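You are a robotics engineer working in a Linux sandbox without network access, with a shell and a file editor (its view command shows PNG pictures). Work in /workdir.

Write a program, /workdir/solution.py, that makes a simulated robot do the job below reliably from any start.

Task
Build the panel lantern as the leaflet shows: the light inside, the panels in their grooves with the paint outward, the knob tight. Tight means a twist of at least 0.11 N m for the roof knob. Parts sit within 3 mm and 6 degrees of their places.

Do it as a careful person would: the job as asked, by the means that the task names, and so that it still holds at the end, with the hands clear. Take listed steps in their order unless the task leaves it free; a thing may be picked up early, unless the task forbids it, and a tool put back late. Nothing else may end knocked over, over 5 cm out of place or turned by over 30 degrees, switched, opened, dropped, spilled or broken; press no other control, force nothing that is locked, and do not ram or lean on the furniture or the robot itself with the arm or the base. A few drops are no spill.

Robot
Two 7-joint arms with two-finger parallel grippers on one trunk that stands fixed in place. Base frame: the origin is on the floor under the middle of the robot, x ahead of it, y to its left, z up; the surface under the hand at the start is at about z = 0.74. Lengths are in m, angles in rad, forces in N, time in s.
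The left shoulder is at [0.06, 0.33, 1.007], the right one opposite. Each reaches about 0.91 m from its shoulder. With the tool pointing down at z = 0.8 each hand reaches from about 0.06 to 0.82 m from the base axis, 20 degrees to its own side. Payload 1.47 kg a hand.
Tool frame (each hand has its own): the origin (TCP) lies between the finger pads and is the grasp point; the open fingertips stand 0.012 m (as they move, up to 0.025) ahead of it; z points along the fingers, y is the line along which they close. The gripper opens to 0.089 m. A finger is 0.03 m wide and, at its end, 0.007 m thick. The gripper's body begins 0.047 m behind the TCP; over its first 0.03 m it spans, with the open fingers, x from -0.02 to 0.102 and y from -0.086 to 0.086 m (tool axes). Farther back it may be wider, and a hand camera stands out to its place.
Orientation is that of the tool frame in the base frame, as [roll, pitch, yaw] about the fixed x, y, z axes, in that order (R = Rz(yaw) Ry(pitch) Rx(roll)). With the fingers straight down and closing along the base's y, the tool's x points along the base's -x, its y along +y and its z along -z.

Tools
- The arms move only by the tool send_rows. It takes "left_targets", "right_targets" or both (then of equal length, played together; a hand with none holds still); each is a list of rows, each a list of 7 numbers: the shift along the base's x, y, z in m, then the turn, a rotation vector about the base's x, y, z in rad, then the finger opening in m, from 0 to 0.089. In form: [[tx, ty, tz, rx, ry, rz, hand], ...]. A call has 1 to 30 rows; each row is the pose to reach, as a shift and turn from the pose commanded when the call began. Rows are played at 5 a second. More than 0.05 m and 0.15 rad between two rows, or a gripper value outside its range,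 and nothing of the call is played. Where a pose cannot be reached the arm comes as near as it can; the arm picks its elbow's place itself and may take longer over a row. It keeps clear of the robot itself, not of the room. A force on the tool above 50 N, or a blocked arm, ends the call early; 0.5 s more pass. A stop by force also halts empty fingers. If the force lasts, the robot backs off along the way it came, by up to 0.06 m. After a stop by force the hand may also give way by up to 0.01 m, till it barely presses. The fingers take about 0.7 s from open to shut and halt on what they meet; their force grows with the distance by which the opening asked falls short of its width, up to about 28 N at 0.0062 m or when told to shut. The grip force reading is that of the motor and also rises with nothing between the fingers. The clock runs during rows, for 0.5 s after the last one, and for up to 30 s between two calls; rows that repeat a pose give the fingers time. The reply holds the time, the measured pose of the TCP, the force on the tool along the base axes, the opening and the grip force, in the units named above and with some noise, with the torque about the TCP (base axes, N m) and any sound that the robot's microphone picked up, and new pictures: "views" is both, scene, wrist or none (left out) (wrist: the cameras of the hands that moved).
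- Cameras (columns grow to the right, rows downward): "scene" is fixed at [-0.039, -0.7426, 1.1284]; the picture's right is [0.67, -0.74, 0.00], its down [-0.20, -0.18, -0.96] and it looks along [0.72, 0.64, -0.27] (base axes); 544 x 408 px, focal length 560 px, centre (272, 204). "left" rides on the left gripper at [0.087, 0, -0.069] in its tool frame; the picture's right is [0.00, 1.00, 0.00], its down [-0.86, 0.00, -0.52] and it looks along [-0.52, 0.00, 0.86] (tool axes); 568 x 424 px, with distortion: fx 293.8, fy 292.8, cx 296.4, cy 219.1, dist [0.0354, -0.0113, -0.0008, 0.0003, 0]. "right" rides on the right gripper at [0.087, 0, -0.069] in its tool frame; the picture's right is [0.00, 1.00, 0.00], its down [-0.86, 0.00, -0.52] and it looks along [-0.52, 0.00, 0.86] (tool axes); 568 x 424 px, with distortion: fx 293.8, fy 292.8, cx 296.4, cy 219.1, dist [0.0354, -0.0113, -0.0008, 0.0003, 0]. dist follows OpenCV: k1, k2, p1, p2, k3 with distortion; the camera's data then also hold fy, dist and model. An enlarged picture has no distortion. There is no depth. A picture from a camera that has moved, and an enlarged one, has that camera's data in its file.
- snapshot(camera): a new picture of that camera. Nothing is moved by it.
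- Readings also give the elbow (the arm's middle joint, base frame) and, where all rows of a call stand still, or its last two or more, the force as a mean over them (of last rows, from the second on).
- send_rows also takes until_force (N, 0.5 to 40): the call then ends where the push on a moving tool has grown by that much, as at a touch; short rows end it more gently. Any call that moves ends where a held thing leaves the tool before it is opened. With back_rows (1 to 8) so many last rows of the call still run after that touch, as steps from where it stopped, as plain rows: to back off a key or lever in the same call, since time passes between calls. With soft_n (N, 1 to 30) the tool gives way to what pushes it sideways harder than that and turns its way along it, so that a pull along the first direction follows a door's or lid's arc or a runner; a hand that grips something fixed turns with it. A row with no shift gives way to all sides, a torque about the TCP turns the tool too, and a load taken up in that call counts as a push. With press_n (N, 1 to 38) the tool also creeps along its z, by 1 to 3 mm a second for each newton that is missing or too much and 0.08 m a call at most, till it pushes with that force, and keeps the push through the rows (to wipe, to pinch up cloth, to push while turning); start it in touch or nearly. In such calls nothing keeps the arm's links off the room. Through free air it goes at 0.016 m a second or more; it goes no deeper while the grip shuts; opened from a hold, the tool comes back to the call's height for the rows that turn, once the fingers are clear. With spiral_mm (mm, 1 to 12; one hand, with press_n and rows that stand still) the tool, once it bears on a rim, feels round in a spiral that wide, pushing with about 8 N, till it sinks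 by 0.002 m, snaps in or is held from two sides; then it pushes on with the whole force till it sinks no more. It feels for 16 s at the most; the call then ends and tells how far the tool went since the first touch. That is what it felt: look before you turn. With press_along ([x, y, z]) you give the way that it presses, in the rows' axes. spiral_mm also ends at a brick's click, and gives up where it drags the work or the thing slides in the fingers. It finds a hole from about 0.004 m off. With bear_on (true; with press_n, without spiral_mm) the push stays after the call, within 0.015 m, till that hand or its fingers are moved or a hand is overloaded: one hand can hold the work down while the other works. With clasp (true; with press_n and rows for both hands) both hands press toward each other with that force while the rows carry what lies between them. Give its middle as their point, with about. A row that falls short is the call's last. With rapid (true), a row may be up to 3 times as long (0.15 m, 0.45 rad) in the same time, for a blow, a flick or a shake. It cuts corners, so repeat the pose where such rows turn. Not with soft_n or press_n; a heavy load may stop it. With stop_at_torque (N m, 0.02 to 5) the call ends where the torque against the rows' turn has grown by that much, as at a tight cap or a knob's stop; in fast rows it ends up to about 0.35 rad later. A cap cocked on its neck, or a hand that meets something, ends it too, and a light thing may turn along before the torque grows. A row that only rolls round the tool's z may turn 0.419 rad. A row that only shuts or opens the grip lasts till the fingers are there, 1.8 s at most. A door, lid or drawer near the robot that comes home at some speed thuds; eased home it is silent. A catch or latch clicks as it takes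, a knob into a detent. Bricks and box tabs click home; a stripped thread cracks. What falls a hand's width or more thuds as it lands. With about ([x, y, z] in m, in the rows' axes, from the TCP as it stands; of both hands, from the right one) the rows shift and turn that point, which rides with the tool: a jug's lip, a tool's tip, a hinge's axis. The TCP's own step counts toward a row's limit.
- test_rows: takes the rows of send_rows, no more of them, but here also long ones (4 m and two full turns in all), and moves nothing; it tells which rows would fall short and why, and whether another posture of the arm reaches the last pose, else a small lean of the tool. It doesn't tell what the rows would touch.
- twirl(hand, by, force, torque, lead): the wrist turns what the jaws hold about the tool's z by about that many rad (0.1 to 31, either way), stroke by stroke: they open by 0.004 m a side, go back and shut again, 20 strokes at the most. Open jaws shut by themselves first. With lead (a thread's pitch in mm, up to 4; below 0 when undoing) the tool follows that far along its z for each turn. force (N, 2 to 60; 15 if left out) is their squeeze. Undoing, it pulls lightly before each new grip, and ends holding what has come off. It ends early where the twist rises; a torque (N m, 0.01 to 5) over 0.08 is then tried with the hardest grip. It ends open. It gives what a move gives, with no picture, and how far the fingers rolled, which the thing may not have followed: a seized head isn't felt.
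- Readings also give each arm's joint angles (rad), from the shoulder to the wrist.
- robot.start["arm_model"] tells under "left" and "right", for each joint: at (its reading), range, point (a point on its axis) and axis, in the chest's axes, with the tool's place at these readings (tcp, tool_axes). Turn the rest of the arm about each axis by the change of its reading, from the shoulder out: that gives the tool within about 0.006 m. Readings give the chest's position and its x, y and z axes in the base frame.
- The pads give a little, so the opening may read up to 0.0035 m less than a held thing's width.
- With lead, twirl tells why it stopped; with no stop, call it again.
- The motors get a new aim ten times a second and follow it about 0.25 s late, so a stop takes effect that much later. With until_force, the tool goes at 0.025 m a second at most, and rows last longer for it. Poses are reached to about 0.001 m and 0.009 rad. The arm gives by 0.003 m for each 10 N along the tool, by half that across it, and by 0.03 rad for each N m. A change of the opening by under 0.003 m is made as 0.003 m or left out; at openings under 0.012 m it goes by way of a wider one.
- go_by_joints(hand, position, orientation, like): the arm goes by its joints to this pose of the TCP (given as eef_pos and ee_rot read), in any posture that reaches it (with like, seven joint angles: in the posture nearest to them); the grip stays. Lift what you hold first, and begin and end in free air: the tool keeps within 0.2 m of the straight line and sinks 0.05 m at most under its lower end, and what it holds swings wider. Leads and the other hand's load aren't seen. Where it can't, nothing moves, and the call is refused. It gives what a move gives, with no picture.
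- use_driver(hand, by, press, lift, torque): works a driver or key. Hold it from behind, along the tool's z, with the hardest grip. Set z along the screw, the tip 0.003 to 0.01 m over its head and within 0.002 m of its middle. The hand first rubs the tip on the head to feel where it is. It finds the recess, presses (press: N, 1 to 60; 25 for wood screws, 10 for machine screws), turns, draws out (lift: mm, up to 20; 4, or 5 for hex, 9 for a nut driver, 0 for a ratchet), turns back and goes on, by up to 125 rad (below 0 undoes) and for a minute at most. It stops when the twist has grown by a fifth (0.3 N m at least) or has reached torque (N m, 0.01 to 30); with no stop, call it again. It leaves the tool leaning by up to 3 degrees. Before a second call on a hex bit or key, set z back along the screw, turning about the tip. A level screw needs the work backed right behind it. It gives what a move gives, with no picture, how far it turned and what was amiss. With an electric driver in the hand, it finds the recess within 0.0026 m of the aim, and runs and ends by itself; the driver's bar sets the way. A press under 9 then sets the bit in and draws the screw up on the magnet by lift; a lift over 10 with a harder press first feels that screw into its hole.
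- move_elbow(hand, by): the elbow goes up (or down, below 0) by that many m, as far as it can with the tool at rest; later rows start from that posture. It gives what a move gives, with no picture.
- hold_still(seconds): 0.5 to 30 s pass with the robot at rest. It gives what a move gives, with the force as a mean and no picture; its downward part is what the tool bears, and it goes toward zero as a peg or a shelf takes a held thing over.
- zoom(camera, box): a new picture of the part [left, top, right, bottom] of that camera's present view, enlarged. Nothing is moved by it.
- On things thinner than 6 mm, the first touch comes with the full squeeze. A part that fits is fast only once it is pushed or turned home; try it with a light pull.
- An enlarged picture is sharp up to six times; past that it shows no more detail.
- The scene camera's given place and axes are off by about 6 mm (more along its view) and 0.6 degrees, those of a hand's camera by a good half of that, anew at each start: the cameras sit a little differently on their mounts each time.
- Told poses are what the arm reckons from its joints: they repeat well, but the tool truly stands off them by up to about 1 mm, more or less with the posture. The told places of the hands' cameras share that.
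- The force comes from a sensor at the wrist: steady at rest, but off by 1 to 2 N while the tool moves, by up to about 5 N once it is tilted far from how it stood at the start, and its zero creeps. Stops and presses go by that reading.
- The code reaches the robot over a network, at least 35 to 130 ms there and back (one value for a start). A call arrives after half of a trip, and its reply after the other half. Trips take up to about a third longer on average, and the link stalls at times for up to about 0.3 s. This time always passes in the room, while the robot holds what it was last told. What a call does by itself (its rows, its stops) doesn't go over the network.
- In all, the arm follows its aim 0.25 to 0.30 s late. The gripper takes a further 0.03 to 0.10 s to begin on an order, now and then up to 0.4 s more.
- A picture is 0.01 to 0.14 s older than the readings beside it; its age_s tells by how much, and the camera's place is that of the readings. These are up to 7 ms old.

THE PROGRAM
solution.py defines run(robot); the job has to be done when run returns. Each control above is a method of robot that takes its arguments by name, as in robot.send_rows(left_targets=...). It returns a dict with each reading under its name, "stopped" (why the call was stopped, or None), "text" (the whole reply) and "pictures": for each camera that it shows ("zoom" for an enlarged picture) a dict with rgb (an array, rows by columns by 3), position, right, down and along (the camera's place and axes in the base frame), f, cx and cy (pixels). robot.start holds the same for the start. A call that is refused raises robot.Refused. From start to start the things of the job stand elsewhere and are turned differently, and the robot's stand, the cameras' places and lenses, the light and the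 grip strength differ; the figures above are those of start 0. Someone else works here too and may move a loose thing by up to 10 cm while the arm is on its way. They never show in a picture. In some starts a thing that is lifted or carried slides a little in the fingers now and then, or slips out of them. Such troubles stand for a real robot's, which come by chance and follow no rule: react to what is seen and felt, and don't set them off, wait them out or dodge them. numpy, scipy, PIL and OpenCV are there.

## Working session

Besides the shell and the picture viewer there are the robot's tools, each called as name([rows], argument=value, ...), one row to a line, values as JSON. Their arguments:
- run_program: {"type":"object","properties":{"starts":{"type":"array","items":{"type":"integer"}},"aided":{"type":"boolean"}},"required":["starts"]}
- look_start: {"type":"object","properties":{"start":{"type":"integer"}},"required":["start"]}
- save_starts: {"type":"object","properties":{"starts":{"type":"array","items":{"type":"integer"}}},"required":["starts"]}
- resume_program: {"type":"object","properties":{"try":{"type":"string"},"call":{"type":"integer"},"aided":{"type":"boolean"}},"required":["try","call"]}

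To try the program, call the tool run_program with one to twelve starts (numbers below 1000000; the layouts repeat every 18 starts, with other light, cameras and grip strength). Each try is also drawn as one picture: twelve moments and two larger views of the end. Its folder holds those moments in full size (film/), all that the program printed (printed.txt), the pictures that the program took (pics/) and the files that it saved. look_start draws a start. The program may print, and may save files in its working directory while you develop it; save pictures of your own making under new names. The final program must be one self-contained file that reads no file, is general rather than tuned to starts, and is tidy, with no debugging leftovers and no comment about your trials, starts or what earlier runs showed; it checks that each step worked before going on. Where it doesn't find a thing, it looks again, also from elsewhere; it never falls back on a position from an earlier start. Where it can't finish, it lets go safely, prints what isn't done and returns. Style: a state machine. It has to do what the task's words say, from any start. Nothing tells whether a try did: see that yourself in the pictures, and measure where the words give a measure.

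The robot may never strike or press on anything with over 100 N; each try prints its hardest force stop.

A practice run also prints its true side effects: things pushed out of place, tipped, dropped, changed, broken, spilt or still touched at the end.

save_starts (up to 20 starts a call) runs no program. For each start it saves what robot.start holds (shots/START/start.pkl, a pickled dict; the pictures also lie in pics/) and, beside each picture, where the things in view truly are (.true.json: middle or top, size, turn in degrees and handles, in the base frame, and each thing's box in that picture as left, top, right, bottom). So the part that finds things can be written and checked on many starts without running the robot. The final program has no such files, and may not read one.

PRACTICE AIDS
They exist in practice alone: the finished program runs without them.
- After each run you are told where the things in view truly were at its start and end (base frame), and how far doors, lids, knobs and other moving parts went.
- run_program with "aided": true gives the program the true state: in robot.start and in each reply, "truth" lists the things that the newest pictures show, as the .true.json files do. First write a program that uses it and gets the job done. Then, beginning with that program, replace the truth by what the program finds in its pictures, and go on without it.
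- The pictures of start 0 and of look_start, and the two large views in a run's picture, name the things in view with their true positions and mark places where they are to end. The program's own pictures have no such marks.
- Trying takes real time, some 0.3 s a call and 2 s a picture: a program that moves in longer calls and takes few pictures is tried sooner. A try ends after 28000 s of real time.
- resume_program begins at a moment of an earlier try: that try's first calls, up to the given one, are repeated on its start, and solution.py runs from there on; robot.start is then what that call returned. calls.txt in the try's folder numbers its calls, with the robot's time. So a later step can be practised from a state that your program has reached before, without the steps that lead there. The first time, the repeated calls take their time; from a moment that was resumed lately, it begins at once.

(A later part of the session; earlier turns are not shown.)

```bash
cd /workdir; sed -n 286,306p src/70_job.py; cat src/60_plan.py
```

```text
    def arrange(self):
        bench, planner = self.bench, self.planner
        built = [t for t in bench.parts if t.seat is not None]
        if planner.base_spare(bench.base.pose) > (-0.004 if built else 0.006) or len(built) > 1:
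            return State.CHOOSE
        if bench.light in built:
            bench.light.ride_with(None)
        swept = np.concatenate([bench.base.points[::7] + place - bench.base.place for place in planner.base_path()])
        for thing in (bench.light, bench.knob):
            if thing.carrier is None and thing not in bench.lost and distance_to(swept, thing.pose, thing.shape.solids).min() < 0.015:
                self.study(thing)
                self.move = planner.move_aside(thing, keep_off=swept)
                if self.move is None:
                    raise Trouble(f'the {thing.shape.name} is in the way of the base')
                return State.PICK
        return State.DRAG

    def drag(self):
        """Slides the base by shut fingers in its recess."""
        bench, base, arm = self.bench, self.bench.base, self.nearest_arm(self.bench.base.place)
        path = self.planner.base_path()

# ---------------------------------------------------------------- planning

class Move:
    """A part on its way to a seat: a pose in the frame of `host`, or on the table if that is None."""

    def __init__(self, part, arm, grasp, host, seat, entry):
        self.part, self.arm, self.grasp, self.host, self.seat, self.entry = part, arm, grasp, host, seat, entry
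        self.tries = 0                      # at the seat
        self.is_first = True                # no trouble has come up yet
        self.gauged = False                 # whether a touch has told how far the part hangs down
        self.goal = None                    # the tool's pose once the part is seated

    @property
    def is_empty(self):
        return self.arm.gap < self.grasp.width - 3.6 * MM

    @property
    def target(self):
        return self.host.pose @ self.seat if self.host else self.seat


class Planner:
    def __init__(self, bench, arms):
        self.bench, self.arms = bench, arms

    def roomy(self, arm, m, body):
        """The pose, drawn toward the shoulder until it is in reach and the body is clear of the leaflet."""
        m, leaflet = arm.drawn_in(m), self.bench.leaflet
        while leaflet not in self.bench.lost and distance_to(
                carry(m, body[::3]), leaflet.pose, leaflet.shape.solids).min() < 0.012:
            m = shifted(m, 0.006 * arm.inward(m))
        return m

    def way_up(self, arm, m, body):
        """Poses that lead from m up until the body (points in the tool frame) is above all things."""
        rise = self.bench.free_height() - carry(m, body)[:, 2].min()
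        if rise <= 0:
            return []
        return [arm.drawn_in(shifted(m, UP * h), 0.003) for h in np.linspace(0, rise, int(rise / 0.03) + 2)[1:]]

    def route(self, arm, goal, body):
        """Two lists of poses from where the hand is to the goal: up and across above all things, then down."""
        up, down = self.way_up(arm, arm.aim, body), self.way_up(arm, goal, body)[::-1] + [goal]
        across = arm.line(([arm.aim] + up)[-1], down[0], 0.035)
        return up + [self.roomy(arm, m, body) for m in across[:-1]] + down[:1], down[1:]

    def vantage(self, arm, point, turn=0.0, tilt=30 * DEG, distance=0.22):
        """A pose above all things from which the camera sees the point."""
        m, body = arm.looking_at(point, arm.bearing(point) + turn, tilt, distance), hand_skin(arm.opening)
        return self.roomy(arm, shifted(m, UP * max(0, self.bench.free_height() - carry(m, body)[:, 2].min())), body)

    @staticmethod
    def strain(arm, m, rise, may_be_level=False):
        """How awkward it is for the arm to work between a pose and `rise` above it."""
        if is_level(m):
            aside = wrap(tool_angles(m)[0] - arm.bearing(m[:3, 3]))
            fits = may_be_level and m[2, 0] > 0.8 and m[2, 2] < 0.05 and abs(aside) < 75 * DEG
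            return 1 + m[2, 2] + 0.3 * aside ** 2 if fits and length(m[:3, 3] - arm.shoulder) < 0.75 else np.inf
        low, high = arm.posture(m), arm.posture(shifted(m, UP * rise))
        spare = min(low.spare, high.spare)
        if spare < 0.004 or abs(low.twist) > arm.MOST_TWIST or low.bend < 0.05:
            return np.inf
        return 0.06 * low.twist ** 2 + 15 * max(0, 0.03 - spare) + 3 * max(0, 0.3 - low.bend)

    def is_clear(self, arm, part, grasp, m, entry, margin):
        """Whether there is room at a tool pose and up from it: for the hand, and beyond `entry` for the part."""
        hand = np.concatenate([hand_skin(grasp.opening), skin(finger_boxes(grasp.width))])
        load = carry(inverse(grasp.tool), part.shape.skin)
        near = [shifted(m, step * way_back(m)) for step in (0, 0.015, 0.03)]
        return all(self.bench.is_free(carry(tool, hand), part).all()
                   and (tool[2, 3] - m[2, 3] < entry + 0.014 or self.bench.room(carry(tool, load), [part]) > margin)
                   for tool in near + self.way_up(arm, near[-1], np.concatenate([hand, load])))

    def best_move(self, part, choices, host, seats, entry):
        """The easiest way to take the part to a seat, or None; seats(arm, grasp) lists costs and seats."""
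        held, options = part.carrier in self.arms, []
        for arm, (index, grasp) in itertools.product([part.carrier] if held else self.arms, enumerate(choices)):
            pick = 0 if held else self.strain(arm, part.pose @ grasp.tool, 0.025) + grasp.cost
            for cost, seat in seats(arm, grasp) if pick < np.inf else ():
                move = Move(part, arm, grasp, host, seat, entry)
                cost += pick + self.strain(arm, move.target @ grasp.tool, entry + 0.012, host is self.bench.panel_block)
                if cost < np.inf:
                    options.append((cost, index, move))
        can_pick = functools.cache(lambda arm, k: held or self.is_clear(
            arm, part, choices[k], part.pose @ choices[k].tool, 0.016, -1.8 * MM))
        fits_in = (move for _, index, move in sorted(options, key=lambda option: option[0]) if can_pick(move.arm, index))
        return next((move for move in itertools.islice(fits_in, 300) if self.is_clear(
            move.arm, part, move.grasp, move.target @ move.grasp.tool, entry, 2 * MM)), None)

    def move_in(self, part, host, seat):
        """A move that builds the part in."""
        turns = np.arange(0, 2 * np.pi - 0.01, part.shape.period or 30 * DEG)
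        seats = [(0, seat @ upright(0, 0, 0, turn)) for turn in turns]
        return self.best_move(part, FOR_BUILDING[part.shape], host, lambda *_: seats, ENTRY[part.shape])

    def grasps_anyhow(self, part):
        """Ways to take a part as it lies, each with as much of it between the pads as there is room for."""
        m, shape, out = part.pose, part.shape, []
        level = upright(0, 0, 0, 0 if shape.period else np.arctan2(m[2, 1], m[2, 0]))
        shifts = np.array([(aside, 0, depth) for depth in range(-12, 15) for aside in (0, 5, -5, 10, -10)]) * MM
        for family, (places, *sizes) in enumerate(FOR_MOVING[shape]):
            width, opening, half = np.array(sizes) * MM
            tips = np.array([(x * MM, side * (gap / 2 + out), tip_ahead(gap)) for out in (7 * MM, 0)
                             for gap in (width, opening) for x in (-15, 0, 15) for side in (1, -1)]) + shifts[:, None]
            solids = np.concatenate([HAND_BOXES, finger_boxes(opening)])
            for pads, tilt in itertools.product(level @ places, np.arange(-180, 180, 10) * DEG):
                tool = tool_at(pads, width, tilt, 0)
                if (m @ tool)[2, 2] > -0.55:
                    continue
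                free = self.bench.is_free(carry(m @ tool, tips.reshape(-1, 3)), part).reshape(len(shifts), -1).all(1)
                free &= distance_to(tips[:, :12].reshape(-1, 3), inverse(tool), shape.solids).reshape(-1, 12).min(1) > MM
                axis = carry(inverse(tool) @ pads, np.linspace(-half, half, 25)[:, None] * UP) - shifts[:, None]
                behind_tips = tip_ahead(width) - axis[..., 2]
                held = ((np.abs(axis[..., 0]) < 14 * MM) & (behind_tips > 0) & (behind_tips < 0.03)).mean(1)
                merit = free * held * (1 + 30 * np.minimum(shifts[:, 2], half / 2) - 10 * np.abs(shifts[:, 0]))
                best = merit.argmax()
                tool = tool @ pose(shifts[best])
                if merit[best] > 0.15 and distance_to(shape.skin, tool, solids).min() > 0.5 * MM:
                    cost = 0.2 * family + 2 * (1 + (m @ tool)[2, 2]) + (m @ tool)[2, 1] ** 2 + 1.2 * (1.3 - merit[best])
                    out.append(Grasp(tool, pads, width, opening, 2 * half * held[best], freedom(2, 1.5, 2, 1, 3, 1), cost))
        return out

    def free_spots(self, part, arm, keep_off):
        """Costs and places of a few spots on the table, near the part and with room round them."""
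        bench, radius = self.bench, max(part.shape.radius, part.shape.height / 2)
        places = grid(np.arange(0.42, 0.72, 0.02), np.arange(-0.56, 0.34, 0.02), TABLE_Z).reshape(-1, 3)
        rooms = np.minimum(bench.gaps(places + 0.01 * UP, [part], 0.2),
                           np.linalg.norm((places[:, None] - keep_off)[..., :2], axis=2).min(1, initial=1)) - radius
        spots = []
        for place, room in zip(places, rooms):
            edge = bench.inside_table(place[None]) - radius
            if room > 0.01 and edge > 0.005 and length((place - arm.shoulder)[:2]) < 0.63:
                cramped = max(0, 0.06 - room) + max(0, 0.04 - edge)
                spots.append((2 * length((place - part.middle)[:2]) + 10 * cramped, place))
        chosen = []
        for cost, place in sorted(spots, key=lambda spot: spot[0]):
            if len(chosen) < 3 and all(length(place - other) > 0.05 for _, other in chosen):
                chosen.append((cost, place))
        return chosen

    def move_aside(self, part, grasp=None, keep_off=np.zeros((0, 3)), slots=True):
        """A move that leaves the part upright where it is easy to take, or else lying so that it can be stood up."""
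        shape, choices = part.shape, [grasp] if grasp else self.grasps_anyhow(part)
        spots = {arm: self.free_spots(part, arm, keep_off) for arm in self.arms}

        def in_slots(arm, _):
            places = [(self.bench.panel_block.pose @ m)[:3, 3] for m in PANEL_SLOTS]
            return [(4 * length(place - arm.shoulder), m @ upright(0, 0, 0, turn))
                    for m, place in zip(PANEL_SLOTS, places) for turn in (0, np.pi) if length(place - part.place) > 0.02]

        def standing(arm, _):
            return [(cost, upright(*place, yaw)) for cost, place in spots[arm] for yaw in np.arange(12) * 30 * DEG]

        def leaning(arm, grasp):
            rolls = (35, -35) if grasp.width < 0.01 else [0]
            for tilt, roll in itertools.product((0, 25, -25, 55, -55), rolls):
                m = tool_pose((0, 0, 0), 0, tilt * DEG, roll * DEG) @ inverse(grasp.tool)
                lowest = min(carry(m, shape.skin)[:, 2].min(),
                             carry(m @ grasp.tool, hand_skin(grasp.width))[:, 2].min() - 0.5 * MM)
                m = shifted(m, carry(m, shape.middle) * (-1, -1, 0) - lowest * UP)
                for (cost, place), turn in itertools.product(spots[arm], np.arange(-120, 121, 40) * DEG):
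                    if lean_of(m) < RIGHTS_ITSELF[shape]:
                        cost += 2 * lean_of(m)
                    else:
                        cost += 4 + 3 * abs(lean_of(m) - QUARTER) + abs(wrap(np.arctan2(m[1, 2], m[0, 2]) + turn))
                    yield cost, upright(*place, arm.bearing(place) + turn) @ m

        if shape is PANEL:
            move = slots and self.best_move(part, choices, self.bench.panel_block, in_slots, 14 * MM)
        else:
            move = self.best_move(part, choices, None, standing, 4 * MM)
        return move or self.best_move(part, choices, None, leaning, 4 * MM)

    def ways_out(self, part):
        """Level shifts that would bring a part into the open, the best first."""
        bench, points, options = self.bench, part.points[::2] + 3 * MM * UP, []
        before, low = np.minimum(bench.gaps(points, [part]), 2 * MM), part.points[:, 2].min()
        for angle, far in itertools.product(np.arange(16) * 22.5 * DEG, (0.03, 0.06, 0.09, 0.13)):
            way = far * np.array([np.cos(angle), np.sin(angle), 0])
            spot = (part.middle + way) * (1, 1, 0)
            floor = low if bench.room([spot + (low - 6 * MM) * UP], [part]) < -3 * MM else TABLE_Z
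            outline = (points + way) * (1, 1, 0) + (floor + 0.02) * UP
            rub = max((before - bench.gaps(points + share * way, [part])).max() for share in np.arange(0.01, far + MM, 0.01) / far)
            if bench.inside_table(outline[::5]) > 0.005 and rub < 4 * MM:
                room = 8 * bench.room(outline, [part], 0.02) + 5 * bench.room([spot + (floor + 0.09) * UP], [part], 0.1)
                remote = max(0, min(length((spot - arm.shoulder)[:2]) for arm in self.arms) - 0.62)
                options.append((far - room + 50 * rub + 3 * remote, way))
        return [way for _, way in sorted(options, key=lambda option: option[0])]

    def nudge(self, part):
        """An arm, a pose of its shut fingers behind a part, and a level shift that pushes the part into the open."""
        bench, hand, fingers = self.bench, hand_skin(0.0), finger_boxes(0.0)
        arms = sorted(self.arms, key=lambda arm: length(part.middle - arm.shoulder))
        for way, floor in itertools.product(self.ways_out(part)[:24], TABLE_Z + np.array([0, 8, 22, 24]) * MM):
            ahead = way / length(way)
            leans = itertools.product(((0, 0), (25, 0), (-25, 0), (0, 20), (0, -20)), np.arange(4) * 90, arms)
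            for (tilt, roll), turn, arm in leans:
                m = tool_pose((0, 0, 0), np.arctan2(way[1], way[0]) + turn * DEG, tilt * DEG, roll * DEG)
                m = shifted(m, (part.middle - tip_ahead(0) * m[:3, 2]) * (1, 1, 0) + (floor + MM - carry(m, hand)[:, 2].min()) * UP)
                if self.strain(arm, m, 0.02) == np.inf or distance_to(part.points, m, fingers).min() > 4 * MM:
                    continue
                while min(distance_to(part.points, shifted(m, up * UP), fingers).min() for up in (0, 0.02, 0.05, 0.08)) < 4 * MM:
                    m = shifted(m, -2 * MM * ahead)
                push = way + 6 * MM * ahead
                tools = [shifted(m, share * push) for share in np.linspace(0, 1, 8)]
                if (distance_to(part.points, shifted(m, 0.012 * ahead), fingers).min() < -2 * MM
                        and all(self.strain(arm, tool, 0.02) < np.inf for tool in tools[::7])
                        and all(bench.is_free(carry(tool, hand), part).all() for tool in tools + self.way_up(arm, m, hand))):
                    return arm, m, push
        raise Trouble(f'there is no way to take the {part.shape.name}')

    def base_spare(self, m):
        """The reach left over for building on a base at this pose."""
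        panel_arm = min(self.arms, key=lambda arm: length(self.bench.panel_block.place - arm.shoulder))
        top = m[2, 3] + 0.215
        spares = [arm.posture(tool_pose((*m[:2, 3], top - 0.02), 0)).spare for arm in self.arms]
        return min(spares + [panel_arm.posture(tool_pose((*(m @ seat)[:2, 3], top), 0)).spare for seat in PANEL_SEATS])

    def base_path(self):
        """The shortest way to slide the base to where both arms can build on it, as places 1 cm apart."""
        bench, step = self.bench, 0.005
        base, small = bench.base, [bench.light, bench.knob]
        movable = [t for t in bench.all if t is base or t.carrier is base or t in small]
        outline = carry(base.pose, skin(boxes((-64, 64, -64, 64, 10, 10)), 10 * MM))
        corners = carry(base.pose, np.array([(*c, 0) for c in rectangle(64, 64)]) * MM)
        queue, done = [(0.0, [(0, 0)])], set()
        while queue:
            cost, path = heapq.heappop(queue)
            if path[-1] in done or cost > 0.4:
                continue
            done.add(path[-1])
            by = np.array([*path[-1], 0]) * step
            room = bench.room(outline + by, movable)
            if len(path) > 1 and (room < 0.002 or bench.inside_table(corners + by) < 0.003):
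                continue
            if room > 0.012 and self.base_spare(shifted(base.pose, by)) > 0.016:
                return [base.place + np.array([*cell, 0]) * step for cell in path]
            for i, j in itertools.product((-1, 0, 1), repeat=2):
                further = step * np.hypot(i, j) * (1 + 150 * max(0, 0.014 - room))
                heapq.heappush(queue, (cost + further, path + [(path[-1][0] + i, path[-1][1] + j)]))
        raise Trouble('there is no room to bring the base within reach')
```

```bash
cd /workdir; cat src/50_bench.py; sed -n 1,120p src/10_geometry.py
```

```text
# ---------------------------------------------------------------- the bench

class Bench:
    """Where everything is, and how much room is left between the things."""

    def __init__(self):
        loose = [Thing(shape, np.eye(4)) for shape in (BASE, ROOF, PANEL_BLOCK, POST_BLOCK, LIGHT, KNOB, LEAFLET)]
        self.base, self.roof, self.panel_block, self.post_block, self.light, self.knob, self.leaflet = loose
        self.posts = [Thing(POST, m, self.post_block) for m in POST_HOLES]
        self.panels = [Thing(PANEL, m, self.panel_block) for m in PANEL_SLOTS]
        self.all = loose + self.posts + self.panels
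        self.parts = [self.light, self.roof, self.knob] + self.posts + self.panels
        self.lost = set(loose)
        self.fallen = set()     # those of the lost that may lie anyhow
        self.table = None       # its outline

    def things(self, but=()):
        """All whose place is known."""
        return [t for t in self.all if t not in self.lost and t not in but and not any(map(t.rides_on, self.lost))]

    def lose(self, part):
        part.ride_with(None)
        self.lost.add(part)
        self.fallen.add(part)

    def gaps(self, points, but=(), most=0.03):
        """The distance from each point to the nearest thing, up to `most`."""
        points = np.asarray(points)
        gaps = np.full(len(points), most)
        for thing in self.things(but):
            m, solids = thing.pose, thing.shape.solids
            local = carry(inverse(m), points)
            near = ((local > solids[:, 0].min(0) - most) & (local < solids[:, 1].max(0) + most)).all(1)
            if near.any():
                gaps[near] = np.minimum(gaps[near], distance_to(points[near], m, solids))
        return gaps

    def room(self, points, but=(), most=0.03):
        return self.gaps(points, but, most).min()

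    def is_free(self, points, part):
        """Which points of a hand have room beside them, and a little under them."""
        return (self.gaps(points + 1.7 * MM * UP, [part], 3 * MM) >= 2 * MM) & (points[:, 2] > TABLE_Z + 0.3 * MM)

    def free_height(self):
        """Above it nothing stands but the leaflet."""
        tops = [t.points[:, 2].max() for t in self.things([self.leaflet]) if not isinstance(t.carrier, Arm)]
        return max(tops + [TABLE_Z + 0.125]) + 0.018

    def inside_table(self, points):
        return min(cv2.pointPolygonTest(self.table, (float(x), float(y)), True) for x, y in points[:, :2])

    def outline_table(self, shots):
        plane = grid(np.arange(0.3, 0.95, 0.003), np.arange(-0.7, 0.5, 0.003), TABLE_Z)
        green = 0
        for shot in shots:
            pixels = shot.project(plane)
            green = green | (shot.sample(shot.colours['table'], pixels) > 0.7) & shot.inside(pixels)
        green = cv2.morphologyEx(green.astype(np.uint8), cv2.MORPH_OPEN, np.ones((9, 9)))
        count, patches, stats, _ = cv2.connectedComponentsWithStats(green)
        if count < 2:
            raise Trouble('the table is not seen')
        largest = patches == 1 + stats[1:, cv2.CC_STAT_AREA].argmax()
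        self.table = cv2.convexHull(plane[largest][:, :2].astype(np.float32))

    def fit(self, shots, thing, slack=ON_TABLE, reach=3 * MM):
        """Fits a thing near its known pose; once panels hide the base, it counts as one with all that is built on it."""
        is_walled = any(t.seat is not None for t in self.panels)
        riders = [t for t in self.all if t.rides_on(thing) and t.seat is not None and is_walled]
        shape = thing.shape.joined([(t.shape, inverse(thing.pose) @ t.expected) for t in riders])
        leans = (0, 1.4, -1.4, 2.8, -2.8, 4.2, -4.2, 6, -6, 8, -8) if shape is PANEL else [0]      # its edges lie close together
        guesses = [thing.expected @ pose(turn=(lean * DEG, 0, 0)) for lean in leans]
        level = inverse(shifted(thing.pose, -thing.place))
        return best_fit(shots, shape, guesses, slack, self.things(riders + [thing]), reach, level)

    def refit(self, shots, thing, *limits, share=0.6):
        """Corrects a thing's pose by the pictures; tells whether they show it there."""
        result = self.fit(shots, thing, *limits)
        if result.share >= share and result.count >= 12:
            thing.pose = result.pose
            return True
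        return False

    def find(self, shots, thing, low=(0.4, -0.6), high=(0.9, 0.36)):
        """Looks for a loose thing between two corners; tells whether it was found."""
        shape, before, options = thing.shape, thing.pose, []
        self.lost.discard(thing)
        riders = [t for t in self.all if t.rides_on(thing)]
        if thing is self.leaflet:
            options = [(score, m) for m, score in
                       search(shots, shape, (0.7, -0.3), (0.95, 0.3), np.arange(-20, 21, 2) * DEG, 1) if score > 0.4]
        else:
            probes = [(colour, np.round(carry(t.local, p), 3)) for t in riders for colour, p in t.shape.probes]
            if self.roof in riders:
                places = [(m @ inverse(ROOF_SEAT), score) for m, score in search(shots, ROOF, low, high, z=TABLE_Z + ROOF_SEAT[2, 3])]
            else:
                places = search(shots, shape, low, high, most=5, more_probes=probes)
            for m, score in places:
                if shape.period:
                    m = m @ upright(0, 0, 0, -shape.period * round(wrap(yaw_of(m) - yaw_of(before)) / shape.period))
                thing.pose = m
                if score < 0.3 or self.room(thing.points, riders + [thing, self.leaflet]) < -0.009:
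                    continue
                for shot, reach in itertools.product(shots, (3 * MM, 7 * MM)):
                    found, share, count = self.fit([shot], thing, ON_TABLE, reach)
                    if share >= 0.6 and count >= 0.25 * len(shape.edges) and score * share > 0.3:
                        options.append((score * share * count / (count + 20), found))
        thing.pose = max(options, key=lambda option: option[0])[1] if options else before
        if not options:
            self.lost.add(thing)
        return bool(options)

    def unexplained(self, cloud):
        """The points of a cloud that lie over the table and belong to no known thing."""
        clear = (self.gaps(cloud[:, 0]) > 3.3 * MM) & (cloud[:, 0, 2] < TABLE_Z + 0.18)
        if self.leaflet not in self.lost:
            clear &= distance_to(cloud[:, 0], self.leaflet.pose, LEAFLET.solids) > 0.012
        return cloud[[bool(ok) and self.inside_table(point[None]) > -0.02 for ok, point in zip(clear, cloud[:, 0])]]

    def locate(self, part, shots, cloud, hunches):
        """The merit and the pose of the best explanation of a cloud and its pictures by a lost part."""
        shape, things = part.shape, self.things()

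        def judge(guess):
            m, share, count = fit(shots, shape, guess, freedom(3, 3, 3, 4, 4, 4), things, 3 * MM, pose(shape.middle))
            if (any(t.shape is shape and length(t.middle - carry(m, shape.middle)) < 7 * MM for t in things)
                    or carry(m, shape.skin)[:, 2].min() < TABLE_Z - 4 * MM):
                return 0.0, m
            covered = (np.abs(distance_to(cloud[:, 0], m, shape.solids)) < 2.5 * MM).sum()
            return share * count / (count + 60) * (covered + 5) / (covered + 15), m

        guesses = hunches + [m for clump in clumps(cloud)[:4] for m in poses_in(clump, shape)]
        if not guesses:
            return 0.0, None
        merit, best = max(map(judge, guesses), key=lambda option: option[0])
        return max(map(judge, lookalikes(shape, best)), key=lambda option: option[0]) if merit > 0.3 else (merit, best)
"""Builds the panel lantern: base, light, four posts, four panels, roof, knob.

Things are found by fitting their outlines to the pictures of the hands' cameras.
A state machine takes one part after the other through pick, align, insert and check.
Lengths are in m and angles in rad, unless a name or a comment says otherwise.
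"""
import collections
import contextlib
import copy
import enum
import functools
import heapq
import itertools

import cv2
import numpy as np
from scipy.ndimage import gaussian_filter1d
from scipy.sparse.csgraph import connected_components
from scipy.spatial import KDTree
from scipy.spatial.transform import Rotation

MM = 0.001
DEG = np.pi / 180
QUARTER = np.pi / 2
TABLE_Z = 0.74
UP = np.array([0.0, 0.0, 1.0])
CORNERS = ((1, 1), (-1, 1), (-1, -1), (1, -1))


class Trouble(Exception):
    """A step did not work."""


# ---------------------------------------------------------------- poses

def pose(place=(0, 0, 0), turn=(0, 0, 0)):
    """A 4 x 4 pose from a place and a rotation vector."""
    m = np.eye(4)
    m[:3, :3] = cv2.Rodrigues(np.array(turn, float))[0]
    m[:3, 3] = place
    return m


def upright(x, y, z, yaw=0.0):
    return pose((x, y, z), (0, 0, yaw))


def inverse(m):
    out = np.eye(4)
    out[:3, :3] = m[:3, :3].T
    out[:3, 3] = -m[:3, :3].T @ m[:3, 3]
    return out


def squared_up(m):
    """The pose with its axes set exactly square, so that rounding errors do not grow."""
    return pose(m[:3, 3], Rotation.from_matrix(m[:3, :3]).as_rotvec())


def carry(m, points):
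    """Points given in the frame m, in the frame that m is given in."""
    return np.asarray(points) @ m[:3, :3].T + m[:3, 3]


def shifted(m, by):
    out = m.copy()
    out[:3, 3] += by
    return out


def turn_between(a, b):
    return Rotation.from_matrix(b[:3, :3] @ a[:3, :3].T).as_rotvec()


def yaw_of(m):
    return np.arctan2(m[1, 0], m[0, 0])


def lean_of(m):
    return np.arccos(np.clip(m[2, 2], -1, 1))


def wrap(angle, period=2 * np.pi):
    return (angle + period / 2) % period - period / 2


def freedom(x, y, z, roll, pitch, yaw):
    """How far a thing may be from a guess along and about three axes, from mm and degrees."""
    return np.array([x * MM, y * MM, z * MM, roll * DEG, pitch * DEG, yaw * DEG])


def length(v):
    return float(np.linalg.norm(v))


FINGERS_DOWN = np.diag([1.0, -1.0, -1.0])


def tool_pose(place, heading, tilt=0.0, roll=0.0):
    """Fingers down, the camera toward `heading`; `tilt` swings the fingers to the camera's side."""
    m = pose(place)
    m[:3, :3] = Rotation.from_euler('ZXY', [heading, roll, -tilt]).as_matrix() @ FINGERS_DOWN
    return m


def is_level(m):
    """Whether the fingers point so little downward that the wrist has to bend up."""
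    return m[2, 2] > -0.45


def way_back(m):
    """The steepest way up along which the fingers slide off what lies between them."""
    way = UP - m[2, 1] * m[:3, 1]
    return way / length(way)


def tool_angles(m):
    heading, roll, pitch = Rotation.from_matrix(m[:3, :3] @ FINGERS_DOWN).as_euler('ZXY')
    return np.array([heading, -pitch, roll])
```

```bash
cd /workdir; cat src/20_shapes.py; ls runs/028* | head -20; cat ev.py lg.py
```

```text
# ---------------------------------------------------------------- shapes (in mm, the origin under the middle)
# An edge sample is [point, direction, normal of one face, normal of the other face].

def straight_edge(a, b, one, other, step=5.0, trim=1.0):
    a, b = np.array(a, float), np.array(b, float)
    along = (b - a) / length(b - a)
    room = length(b - a) - 2 * trim
    count = max(1, round(room / step))
    return [(a + along * (trim + room * (k + 0.5) / count), along, one, other) for k in range(count)]


def rim(corners, z, facing=1, **spacing):
    """The edges round a level face; its corners go counter-clockwise (clockwise for a hole)."""
    out = []
    for (ax, ay), (bx, by) in zip(corners, corners[1:] + corners[:1]):
        outward = np.array([by - ay, ax - bx, 0]) / np.hypot(bx - ax, by - ay)
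        out += straight_edge((ax, ay, z), (bx, by, z), facing * UP, outward, **spacing)
    return out


def rectangle(half_x, half_y, x=0, y=0):
    return [(x + a * half_x, y + b * half_y) for a, b in CORNERS]


def ring(radius, z, facing=1, count=32, x=0, y=0):
    """A round edge; the radius of a hole is below 0."""
    out = []
    for angle in np.arange(count) * 2 * np.pi / count:
        outward = np.array([np.cos(angle), np.sin(angle), 0])
        out.append(((x, y, z) + radius * outward, np.cross(UP, outward), facing * UP, outward))
    return out


def risers(half_x, half_y, height, **spacing):
    return [sample for a, b in CORNERS for sample in straight_edge(
        (a * half_x, b * half_y, 0), (a * half_x, b * half_y, height), (a, 0, 0), (0, b, 0), **spacing)]


def heart(y):
    """The edges of a panel's cut-out on the face at y."""
    half = [(0, 30.5), (14, 43.5)] + [(7 + 10 * np.cos(a), 50.5 + 10 * np.sin(a)) for a in np.arange(-25, 136, 20) * DEG]
    return [sample for s in (1, -1) for (ax, az), (bx, bz) in zip(half, half[1:]) for sample in straight_edge(
        (s * ax, y, az), (s * bx, y, bz), (0, np.sign(y), 0), np.array([s * (az - bz), 0, bx - ax]) / np.hypot(bx - ax, bz - az))]


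def slab(half_x, half_y, height):
    corners = rectangle(half_x, half_y)
    return rim(corners, height, step=7, trim=4) + rim(corners, 0, -1, step=10, trim=4)


def dots(colour, outline, z):
    """Colour probes on an outline's corners and between them."""
    corners = np.array(outline, float)
    between = [a + (b - a) * t for a, b in zip(corners, np.roll(corners, -1, 0))
               for t in np.linspace(0, 1, max(1, round(length(b - a) / 20)), endpoint=False)]
    return [(colour, x, y, z) for x, y in between]


def circle(radius, count=10):
    return [(radius * np.cos(a), radius * np.sin(a)) for a in np.arange(count) * 2 * np.pi / count]


class Shape:
    def __init__(self, name, spans, edges=(), probes=(), period=0.0, drums=(), rounded=False):
        self.name = name
        self.period = period            # the turn that leaves it alike; 0 for a round thing
        self.rounded = rounded          # its edges show only where they are its outline
        self.solids = boxes(*spans)
        self.skin = skin(self.solids)
        self.height = self.solids[:, 1, 2].max()
        self.middle = self.height / 2 * UP
        self.radius = np.hypot(*self.skin[:, :2].T).max()
        self.edges = np.array(edges, float).reshape(-1, 4, 3) * np.array([MM, 1, 1, 1])[:, None]
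        self.drums = np.array(drums, float).reshape(-1, 3) * MM     # radius, from z, to z
        self.probes = [(colour, np.array(point) * MM) for colour, *point in probes]

    def joined(self, others):
        """This shape and others, given with their poses in its frame and square to it, as one."""
        whole = copy.copy(self) if others else self
        for shape, m in others:
            whole.solids = np.concatenate([whole.solids, np.sort(carry(m, shape.solids), axis=1)])
            if shape.period:
                edges = shape.edges @ m[:3, :3].T
                edges[:, 0] += m[:3, 3]
                whole.edges = np.concatenate([whole.edges, edges])
        return whole


SOCKETS = [(43 * a, 43 * b) for a, b in CORNERS]
SLOTS = (-67.5, -22.5, 22.5, 67.5)
GROOVED = [(9.9, 9.9), (2.6, 9.9), (2.6, 5), (-2.6, 5), (-2.6, 9.9), (-9.9, 9.9), (-9.9, -9.9), (9.9, -9.9),
           (9.9, -2.6), (5, -2.6), (5, 2.6), (9.9, 2.6)]
GROOVE_LIPS = [sample for s in (1, -1) for sample in
               straight_edge((10, 2.5 * s, 14), (10, 2.5 * s, 104), (1, 0, 0), (1, 0, 0), step=12)
               + straight_edge((2.5 * s, 10, 14), (2.5 * s, 10, 104), (0, 1, 0), (0, 1, 0), step=12)]

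BASE = Shape(
    'base', [(-64, 64, -64, 64, 0, 22)],
    slab(64, 64, 22) + ring(-19.8, 22, count=20)
    + [sample for x, y in SOCKETS for sample in rim(rectangle(10.5, 10.5, x, y)[::-1], 22, step=4)],
    dots('brown', rectangle(59, 59), 22) + dots('brown', circle(28), 22) + dots('table', rectangle(72, 72), 11),
    QUARTER)
ROOF = Shape(
    'roof', [(-64, 64, -64, 64, 0, 8)] + round_boxes(18, 8, 28) + [(-4, 4, -4, 4, 28, 40)],
    slab(64, 64, 8) + [sample for x, y in SOCKETS for sample in ring(-4.8, 8, count=12, x=x, y=y)]
    + ring(17.6, 27.4, count=16) + ring(3.3, 40, count=10),
    dots('brown', rectangle(59, 59), 8) + dots('brown', circle(28), 8) + dots('table', rectangle(71, 71), 4),
    QUARTER, [(18, 12, 25), (4, 30, 38)])
POST_BLOCK = Shape(
    'post block', [(-52, 52, -52, 52, 0, 24)], slab(52, 52, 24),
    dots('wood', rectangle(47, 47), 24) + dots('wood', circle(20), 24) + dots('table', rectangle(60, 60), 12), QUARTER)
PANEL_BLOCK = Shape(
    'panel block', [(-50, 50, -90, 90, 0, 22)],
    slab(50, 90, 22) + [sample for y in SLOTS for sample in rim(rectangle(39, 2.6, 0, y)[::-1], 22, step=10)],
    dots('wood', rectangle(45, 85), 22) + dots('table', rectangle(58, 98), 11), np.pi)
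POST = Shape(           # the grooves face +x and +y
    'post', [(-10, 10, -10, 10, 0, 104), (-4, 4, -4, 4, 104, 116)],
    rim(GROOVED, 104, step=1.6, trim=0.7) + rim(rectangle(10, 10), 0, -1, step=1.5)
    + risers(10, 10, 104, step=6) + GROOVE_LIPS,
    [('wood', x, y, z) for x, y in rectangle(7, 7) for z in (30, 65, 104)], 2 * np.pi, [(4, 106, 112)])
PANEL = Shape(          # the paint faces -y
    'panel', [(-37.5, 37.5, -2, 2, 0, 88)],
    rim(rectangle(37.5, 2), 88, step=2.5, trim=0.7) + rim(rectangle(37.5, 2), 0, -1, step=2.5, trim=0.7)
    + risers(37.5, 2, 88, step=4) + heart(2) + heart(-2),
    dots('wood', [(-35, 0), (35, 0)], 88), 2 * np.pi)
PANEL_END_ON = Shape(   # held by its faces it shows little more than its corners, so they count for more
    'panel', [(-37.5, 37.5, -2, 2, 0, 88)],
    risers(37.5, 2, 88, step=8) + [sample for x, z in rectangle(37.5, 44, 0, 44) for sample in straight_edge(
        (x, -2, z), (x, 2, z), (np.sign(x), 0, 0), (0, 0, np.sign(z - 44)), step=0.35)], period=2 * np.pi)
LIGHT = Shape(
    'light', round_boxes(19, 0, 20) + [(-4.5, 4.5, -4.5, 4.5, 20, 37)],
    ring(18.5, 19.7, count=48) + ring(18.45, 0.55, -1, count=48),
    dots('white', circle(14), 20) + [('flame', 0, 0, 26)] * 4 + dots('table', circle(28), 9),
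    drums=[(19, 2, 18), (4.4, 26, 28.5)], rounded=True)
KNOB = Shape(
    'knob', round_boxes(9, 0, 15) + round_boxes(13.8, 15, 27),
    ring(13.7, 25.5) + ring(13.7, 15, -1) + ring(9, 0, -1, count=16) + ring(-4.3, 0, -1, count=12),
    dots('gold', circle(9), 26) + dots('table', circle(22), 18),
    drums=[(13.7, 16, 25), (9, 1, 13)])
LEAFLET = Shape(        # it leans back toward +x
    'leaflet', [(0.45 * z, 200, -212, 212, z, z + 27) for z in range(0, 270, 27)],
    probes=[probe for y in range(-204, 205, 24) for probe in (('white', 3, y, 6), ('table', -9, y, 0))]
    + [probe for s in (1, -1) for z in (5, 12, 19, 26) for probe in
       (('white', 0.47 * z, 205 * s, z), ('table', 0.47 * z, 218 * s, z))], period=2 * np.pi)

POST_HOLES = [upright(30 * MM * a, 30 * MM * b, 8 * MM) for a, b in CORNERS]
PANEL_SLOTS = [upright(0, y * MM, 8 * MM) for y in SLOTS]
LIGHT_SEAT = upright(0, 0, 16 * MM)
POST_SEATS = [upright(x * MM, y * MM, 8 * MM, np.pi + k * QUARTER) for k, (x, y) in enumerate(SOCKETS)]
PANEL_SEATS = [upright(0, 0, 0, k * QUARTER) @ upright(0, 43 * MM, 22 * MM, np.pi) for k in range(4)]
ROOF_SEAT = upright(0, 0, 112 * MM)
KNOB_SEAT = upright(0, 0, 28 * MM)

# How far a part travels inside what takes it.
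ENTRY = {LIGHT: 6 * MM, POST: 14 * MM, PANEL: 90 * MM, ROOF: 12 * MM, KNOB: 12 * MM}

# `pads` is a pose in the part's frame between the pads, its y the way they close; `slack` counts along its axes.
Grasp = collections.namedtuple('Grasp', 'tool pads width opening overlap slack cost')


def tool_at(pads, width, tilt, depth, aside=0.0):
    """The tool's pose in the part's frame with the fingertips `depth` beyond the middle of the pads."""
    return pads @ tool_pose((0, 0, 0), 0, tilt) @ pose((aside, 0, depth - tip_ahead(width)))


def grasps(width, opening, top, depth, headings, tilts, slack):
    """Ways to take an upright part, the fingertips twice `depth` below its `top`; the first tilt is the best."""
    return [Grasp(tool_at(pads, width * MM, tilt * DEG, depth * MM), pads, width * MM, opening * MM, 2 * depth * MM,
                  slack, 0.25 * rank)
            for pads in holds(top - depth, headings) for rank, tilt in enumerate(tilts)]


def holds(height, headings, x=0):
    return [upright(x * MM, 0, height * MM, heading * DEG) for heading in headings]


ROUND, SQUARE = range(0, 360, 30), range(0, 360, 90)
FOR_BUILDING = {LIGHT: grasps(38, 62, 20, 6, ROUND, [0], freedom(2, 1.5, 2, 0.3, 0.5, 0)),
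                POST: grasps(20, 40, 104, 16, SQUARE, [20, 10, 30, 0], freedom(3, 1.5, 1, 0.5, 3, 0.6)),
                PANEL: grasps(4, 22, 88, 14, [0, 180], [0], freedom(2, 1.5, 0.3, 0.5, 0.7, 0.5)),
                ROOF: grasps(36, 60, 28, 8.5, SQUARE, [0], freedom(2, 1.5, 1, 1, 2, 3)),
                KNOB: grasps(27.5, 52, 26, 8, ROUND, [0], freedom(2, 1.5, 2, 0.3, 0.5, 0))}

# Where a part can be held however it lies: poses of the pads, width, opening, and half the length that is there to hold.
FOR_MOVING = {LIGHT: [(holds(10, ROUND), 38, 56, 10)],
              POST: [(holds(84, SQUARE) + holds(52, SQUARE) + holds(20, SQUARE), 20, 34, 18)],
              PANEL: [(holds(70, [90, 270]) + holds(44, [90, 270]), 75, 86, 17),
                      ([m for x, z in ((0, 74), (24, 74), (-24, 74), (24, 44), (-24, 44), (24, 14), (-24, 14), (0, 14))
                        for m in holds(z, [0, 180], x)], 4, 18, 12)],
              ROOF: [(holds(19, ROUND), 36, 56, 8),
                     ([upright(0, 0, 0, heading * DEG) @ pose((50 * MM, 0, 4 * MM), (roll, 0, 0))
                       for heading in SQUARE for roll in (QUARTER, -QUARTER)], 8, 24, 12)],
              KNOB: [(holds(20.5, ROUND), 27.5, 46, 5.5)]}
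# The lean from which a part still comes to stand when it is let go on the table.
RIGHTS_ITSELF = {LIGHT: 42 * DEG, POST: DEG, PANEL: -1, ROOF: 56 * DEG, KNOB: 6 * DEG}


class Thing:
    """A thing that lies on the table or rides with a carrier: a block, the base or a hand."""

    def __init__(self, shape, place, carrier=None):
        self.shape, self.carrier, self.local = shape, carrier, place
        self.seat = None            # on its carrier, once it is built in

    @property
    def pose(self):
        return self.carrier.pose @ self.local if self.carrier else self.local

    @pose.setter
    def pose(self, m):
        self.local = squared_up(inverse(self.carrier.pose) @ m if self.carrier else m)

    @property
    def stands(self):
        """Whether it stands upright on the table."""
        return self.carrier is None and lean_of(self.local) < 3 * DEG and abs(self.local[2, 3] - TABLE_Z) < 3 * MM

    @property
    def expected(self):
        """The pose that fits start from, so that their small errors do not add up."""
        if self.seat is not None:
            return self.carrier.pose @ self.seat
        return upright(*self.place[:2], TABLE_Z, yaw_of(self.pose)) if self.stands else self.pose

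    @property
    def place(self):
        return self.pose[:3, 3]

    @property
    def middle(self):
        return carry(self.pose, self.shape.middle)

    @property
    def points(self):
        return carry(self.pose, self.shape.skin)

    def rides_on(self, thing):
        return self.carrier is thing or isinstance(self.carrier, Thing) and self.carrier.rides_on(thing)

    def ride_with(self, carrier):
        m = self.pose
        self.carrier, self.seat = carrier, None
        self.pose = m

    def build_in(self, host, seat):
        self.carrier, self.local, self.seat = host, seat, seat
runs/028_start10:
calls.txt
film
film.png
log.txt
ov_006.jpg
ov_009.jpg
ov_011.jpg
ov_013.jpg
ov_015.jpg
ov_017.jpg
ov_020.jpg
ov_022.jpg
ov_024.jpg
ov_026.jpg
ov_028.jpg
ov_032.jpg
ov_037.jpg
ov_040.jpg
ov_043.jpg
"""ev.py RUN [FROM TO]  event summary"""
import sys,re,glob
f=min(glob.glob('/workdir/runs/%s*/log.txt'%sys.argv[1]),key=len); a,b=(int(sys.argv[2]),int(sys.argv[3])) if len(sys.argv)>2 else (0,9999)
out=[]
for l in open(f):
    m=re.match(r' *(\d+) +([\d.]+) +(.*)',l)
    if not m or not a<=int(m[1])<=b: continue
    t=m[3].strip()
    if t.startswith('LOCATE'):
        t=re.sub(r'LOCATE \w+ merit (\S+) cloud \d+',r'L \1',t)
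        if out and out[-1][1].startswith('L '): t2=out.pop()[1]; t='L '+'/'.join(t2.split()[1:2]+[t[2:]])
    elif t.startswith('PLAN'):
        if re.search('lean [0-3] to (base|roof)',t): t='>'+t.split()[1]
        else: t=t[5:]
    elif t.startswith('TROUBLE'): t='!'+re.sub(r'did not arrive: stopped in row.*(left the tool).*',r'\1',t[8:])[:45]
    elif t.startswith(('NUDGE','DRAG','CAPPED')): t=t.split()[0]
    elif t.startswith('RESULT') and 'RELEASE' not in t and 'SCREW' not in t: t='x'+t.split()[-1]
    else: continue
    out.append((m[1],t))
print('; '.join((n+' ' if t[0]!='x' else '')+t for n,t in out))
"""lg.py RUN FROM TO [regex-to-drop]  compact log"""
import sys,re,glob
f=glob.glob('/workdir/runs/%s*/log.txt'%sys.argv[1]); f=sorted(f,key=len)[0]; a,b=int(sys.argv[2]),int(sys.argv[3]); drop=sys.argv[4] if len(sys.argv)>4 else None
prev=None
for l in open(f):
    m=re.match(r' *(\d+) +([\d.]+) +(.*)',l)
    if not m: print(l.rstrip()[:200]); continue
    if not a<=int(m[1])<=b: continue
    t=m[3]
    if drop and re.search(drop,t): continue
    if re.match(r'send . 3  at',t) and 'STOP' not in t:
        if prev=='d': continue
        prev='d'
    else: prev=None
    t=re.sub(r' q3.*?q7 \S+','',t).replace('h/t/r ','').replace('share ','').replace('until_f=','u')
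    t=re.sub(r'(\d\.\d)\d\b(?=[ )])',r'\1',t) if t.startswith('fit') and 0 else t
    print(m[1],t[:330])
```

```bash
cd /workdir; for s in 9 10 11 12 14; do echo "== $s"; python3 ev.py 028_start$s | cut -c1-1800; done
```

```text
== 9
28 DRAG; 40 >light; 46 !the left hand left the tool; 75 L 0.68/0.77 mid 481 260 759 lean 3 T 0.4 0.1 -1.1 y0 t0; 77 >light; 111 L 0.67/0.76 mid 497 253 759 lean 1 T 0.1 -0.7 -1.4 y0 t0; 113 >light; 133 >post; 159 >post; 210 >post; 235 >post; 264 >panel; 302 L 0.24/0.77 mid 579 142 792 lean 4 T 0.6 -0.1 -0.1 y-180 t4; 304 panel lean 4 to base w 4 ov 28; 340 >panel; 373 >panel; 404 >panel; 448 L 0.69/0.68/0.71 mid 686 79 754 lean 74 T -0.1 -0.6 0.1 y-1 t74; 448 NUDGE; 448 !there is no way to take the panel; 452 NUDGE; 452 !there is no way to take the panel; 456 NUDGE; 456 !there is no way to take the panel; 460 NUDGE; 460 !there is no way to take the panel; 464 NUDGE; 464 !there is no way to take the panel; 468 NUDGE; 468 !there is no way to take the panel; 472 NUDGE; 472 !there is no way to take the panel; 476 NUDGE; 476 !there is no way to take the panel; 480 NUDGE; 480 !there is no way to take the panel
== 10
28 DRAG; 40 >light; 84 L 0.65/0.63/0.67 mid 598 0 774 lean 1 T -0.1 -0.5 0.2 y-0 t0; 88 >post; 136 >post; 180 L 0.24/0.27/0.78 mid 612 -58 820 lean 1 T -0.8 0.2 -0.3 y1 t0; 182 >post; 234 >post; 260 >post; 307 >panel; 351 L 0.67/0.63/0.62 mid 565 144 761 lean 105 T 0.8 0.2 1.0 y180 t106; 351 panel lean 105 to panel block w 75 ov 26; 398 panel lean 4 to base w 4 ov 28; 452 >panel; 482 >panel; 526 L 0.67/0.63/0.61 mid 608 123 763 lean 90 T 0.1 -0.6 1.1 y0 t90; 526 panel lean 90 to panel block w 75 ov 10; 553 !send_rows was refused: row 1 steps farther th; 568 !send_rows was refused: row 1 steps farther th; 610 L 0.72/0.69/0.64 mid 481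 121 741 lean 90 T 0.4 -0.2 1.1 y-0 t90; 610 panel lean 90 to panel block w 75 ov 10; 621 !the panel is not where it was; 656 L 0.34/0.68/0.65 mid 480 122 740 lean 90 T 0.4 -0.3 1.5 y0 t90; 656 panel lean 90 to panel block w 75 ov 10; 665 !the panel is not where it was; 700 L 0.72/0.66/0.65 mid 477 125 741 lean 90 T 0.0 -1.0 1.3 y-0 t90; 700 panel lean 90 to panel block w 75 ov 10; 711 !the panel is not where it was; 746 L 0.72/0.65/0.65 mid 478 125 741 lean 90 T -0.6 -1.1 1.4 y-0 t90; 749 panel lean 4 to panel block w 75 ov 30; 772 panel lean 5 to base w 4 ov 28; 1082 L 0.22/0.28/0.28/0.27/0.21/0.27/0.30/0.25/0.20/0.18/0.21/0.22/0.29/0.28/0.37/0.29/0.26/0.29/0.24/0.43/0.40/0.13/0.22/0.27/0.45/0.00/0.12/0.12/0.14 mid 774 -356 786 lean 11 T -158.3 396.1 20.2 y169 t0; 1082 CAPPED
== 11
30 >light; 53 >post; 231 L 0.15/0.14/0.16/0.20/0.22/0.23/0.42/0.44/0.43/0.56/0.52/0.44/0.00/0.54/0.47/0.48 mid 682 -158 755 lean 90 T -24.6 -12.2 50.9 y6 t0; 235 >post; 339 L 0.17/0.19/0.18/0.22/0.23/0.22/0.53/0.49/0.47 mid 657 -172 806 lean 1 T 0.2 1.6 0.1 y-1 t0; 341 >post; 368 >post; 415 >post; 459 L 0.33/0.51/0.49 mid 765 -160 788 lean 71 T -0.3 1.7 -0.7 y0 t72; 459 post lean 71 to table lean 90 w 20 ov 27; 502 L 0.60/0.58/0.58 mid 521 -221 749 lean 90 T 0.2 1.6 0.7 y155 t90; 502 post lean 90 to table lean 0 w 20 ov 19; 517 >post; x12.8; 570 NUDGE; 570 !there is no way to take the post; 574 NUDGE; 574 !there is no way to take the post; 578 NUDGE; 578 !there is no way to take the post; 582 NUDGE; 582 !there is no way to take the post; 586 NUDGE; 586 !there is no way to take the post; 590 NUDGE; 590 !there is no way to take the post; 594 NUDGE; 594 !there is no way to take the post; 598 NUDGE; 598 !there is no way to take the post; 602 NUDGE; 602 !there is no way to take the post; 606 NUDGE;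 606 !there is no way to take the post
== 12
45 DRAG; 57 >light; 84 >post; 118 L 0.68/0.71 mid 746 -263 808 lean 34 T -0.4 0.9 0.2 y1 t34; 118 post lean 34 to table lean 0 w 20 ov 36; 137 >post; 172 >post; 216 L 0.20/0.41/0.49 mid 722 -197 809 lean 180 T -0.0 0.6 -2.9 y-91 t0; 216 post lean 180 to table lean 95 w 20 ov 33; 219 !the post is not where it was; 254 L 0.23/0.70/0.70 mid 722 -197 807 lean 0 T -0.1 1.0 -0.6 y0 t0; 256 >post; 308 !the post is not where it was; 343 L 0.21/0.55/0.64 mid 784 -260 807 lean 7 T -0.2 0.5 0.0 y0 t7; 345 post lean 7 to table lean 0 w 20 ov 32; 362 >post; 402 >post; 454 >panel; 489 >panel; 523 L 0.79/0.75 mid 619 -18 799 lean 90 T -0.5 0.4 -0.2 y-132 t90; 523 panel lean 90 to table lean 90 w 4 ov 24; 556 L 0.71/0.74 mid 584 -235 742 lean 90 T 0.3 -0.1 -0.2 y1 t90; 556 panel lean 90 to panel block w 75 ov 26; x13.1; 617 >panel; 625 !the panel is not seen in the fingers; 627 !the panel is not seen in the fingers; 687 !the panel is not where it was; 725 L 0.24/0.21/0.50 mid 614 139 797 lean 12 T 0.4 -0.9 1.2 y1 t12; 725 panel lean 12 to panel block w 75 ov 30; 737 !the panel block is not where it was; 742 !the panel block is not where it was; 782 L 0.55/0.57/0.53 mid 519 220 741 lean 89 T 0.9 1.4 0.6 y1 t90; 782 panel lean 89 to panel block w 75 ov 10; 791 !the panel is not where it was; 826 L 0.62/0.54/0.53 mid 514 226 742 lean 91 T 0.4 0.6 0.4 y0 t90; 826 panel lean 91 to panel block w 75 ov 10; 835 !the panel is not where it was; 870 L 0.59/0.55/0.54 mid 519 224 741 lean 89 T 0.9 1.2 1.0 y0 t90; 870 panel lean 89 to panel block w 75 ov 10; 881 !the panel is not where it was; 919 L 0.59/0.54/0.58 mid 518 229 742 lean 90 T 0.5 0.3 0.4 y1 t90; 919 panel lean 90 to panel block w 75 ov 26; 938 !the panel block is not where it was
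== 14
31 >light; 54 >post; 102 >post; 127 >post; x12.7; x12.7; x12.9; 182 >post; 210 panel lean 4 to base w 4 ov 28; 245 L 0.83/0.86 mid 527 92 754 lean 97 T 0.3 -0.6 0.4 y179 t97; 248 >panel; 274 >panel; 333 !the panel is not seen in its place; 368 L 0.23/0.57/0.52 mid 464 -20 817 lean 2 T -0.3 -0.1 0.5 y1 t2; 368 panel lean 97 to table lean 95 w 75 ov 14; 378 !the panel is not where it was; 403 L 0.80/0.81 mid 506 115 741 lean 90 T -0.5 -0.5 0.5 y180 t90; 409 !the panel block is not where it was; 419 !the panel block is not where it was; 430 panel lean 0 to panel block w 75 ov 30; 432 !the left hand met something on its way down; 443 !the panel is not where it was; 468 L 0.00/0.80 mid 651 174 792 lean 4 T -0.1 -0.9 0.0 y-0 t3; 474 panel lean 4 to panel block w 75 ov 30; 484 !the panel block is not where it was; 489 !the panel block is not where it was; 518 L 0.75/0.71 mid 463 285 742 lean 90 T -0.1 -1.2 0.2 y0 t90; 518 panel lean 90 to table lean 90 w 75 ov 26; 554 L 0.36/0.77 mid 460 281 742 lean 90 T -0.5 -0.6 -0.1 y0 t90; 554 panel lean 90 to panel block w 75 ov 26; 590 panel lean 2 to panel block w 75 ov 30; 628 panel lean 2 to panel block w 75 ov 30; 691 panel lean 0 to panel block w 75 ov 30; x16.5; 746 panel lean 4 to panel block w 75 ov 30; 783 panel lean 7 to panel block w 75 ov 31; 792 !the panel is not where it was; 817 L 0.23/0.82 mid 519 213 791 lean 7 T -0.1 -0.7 0.6 y-180 t7; 819 panel lean 7 to panel block w 75 ov 31; 828 !the panel is not where it was
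```

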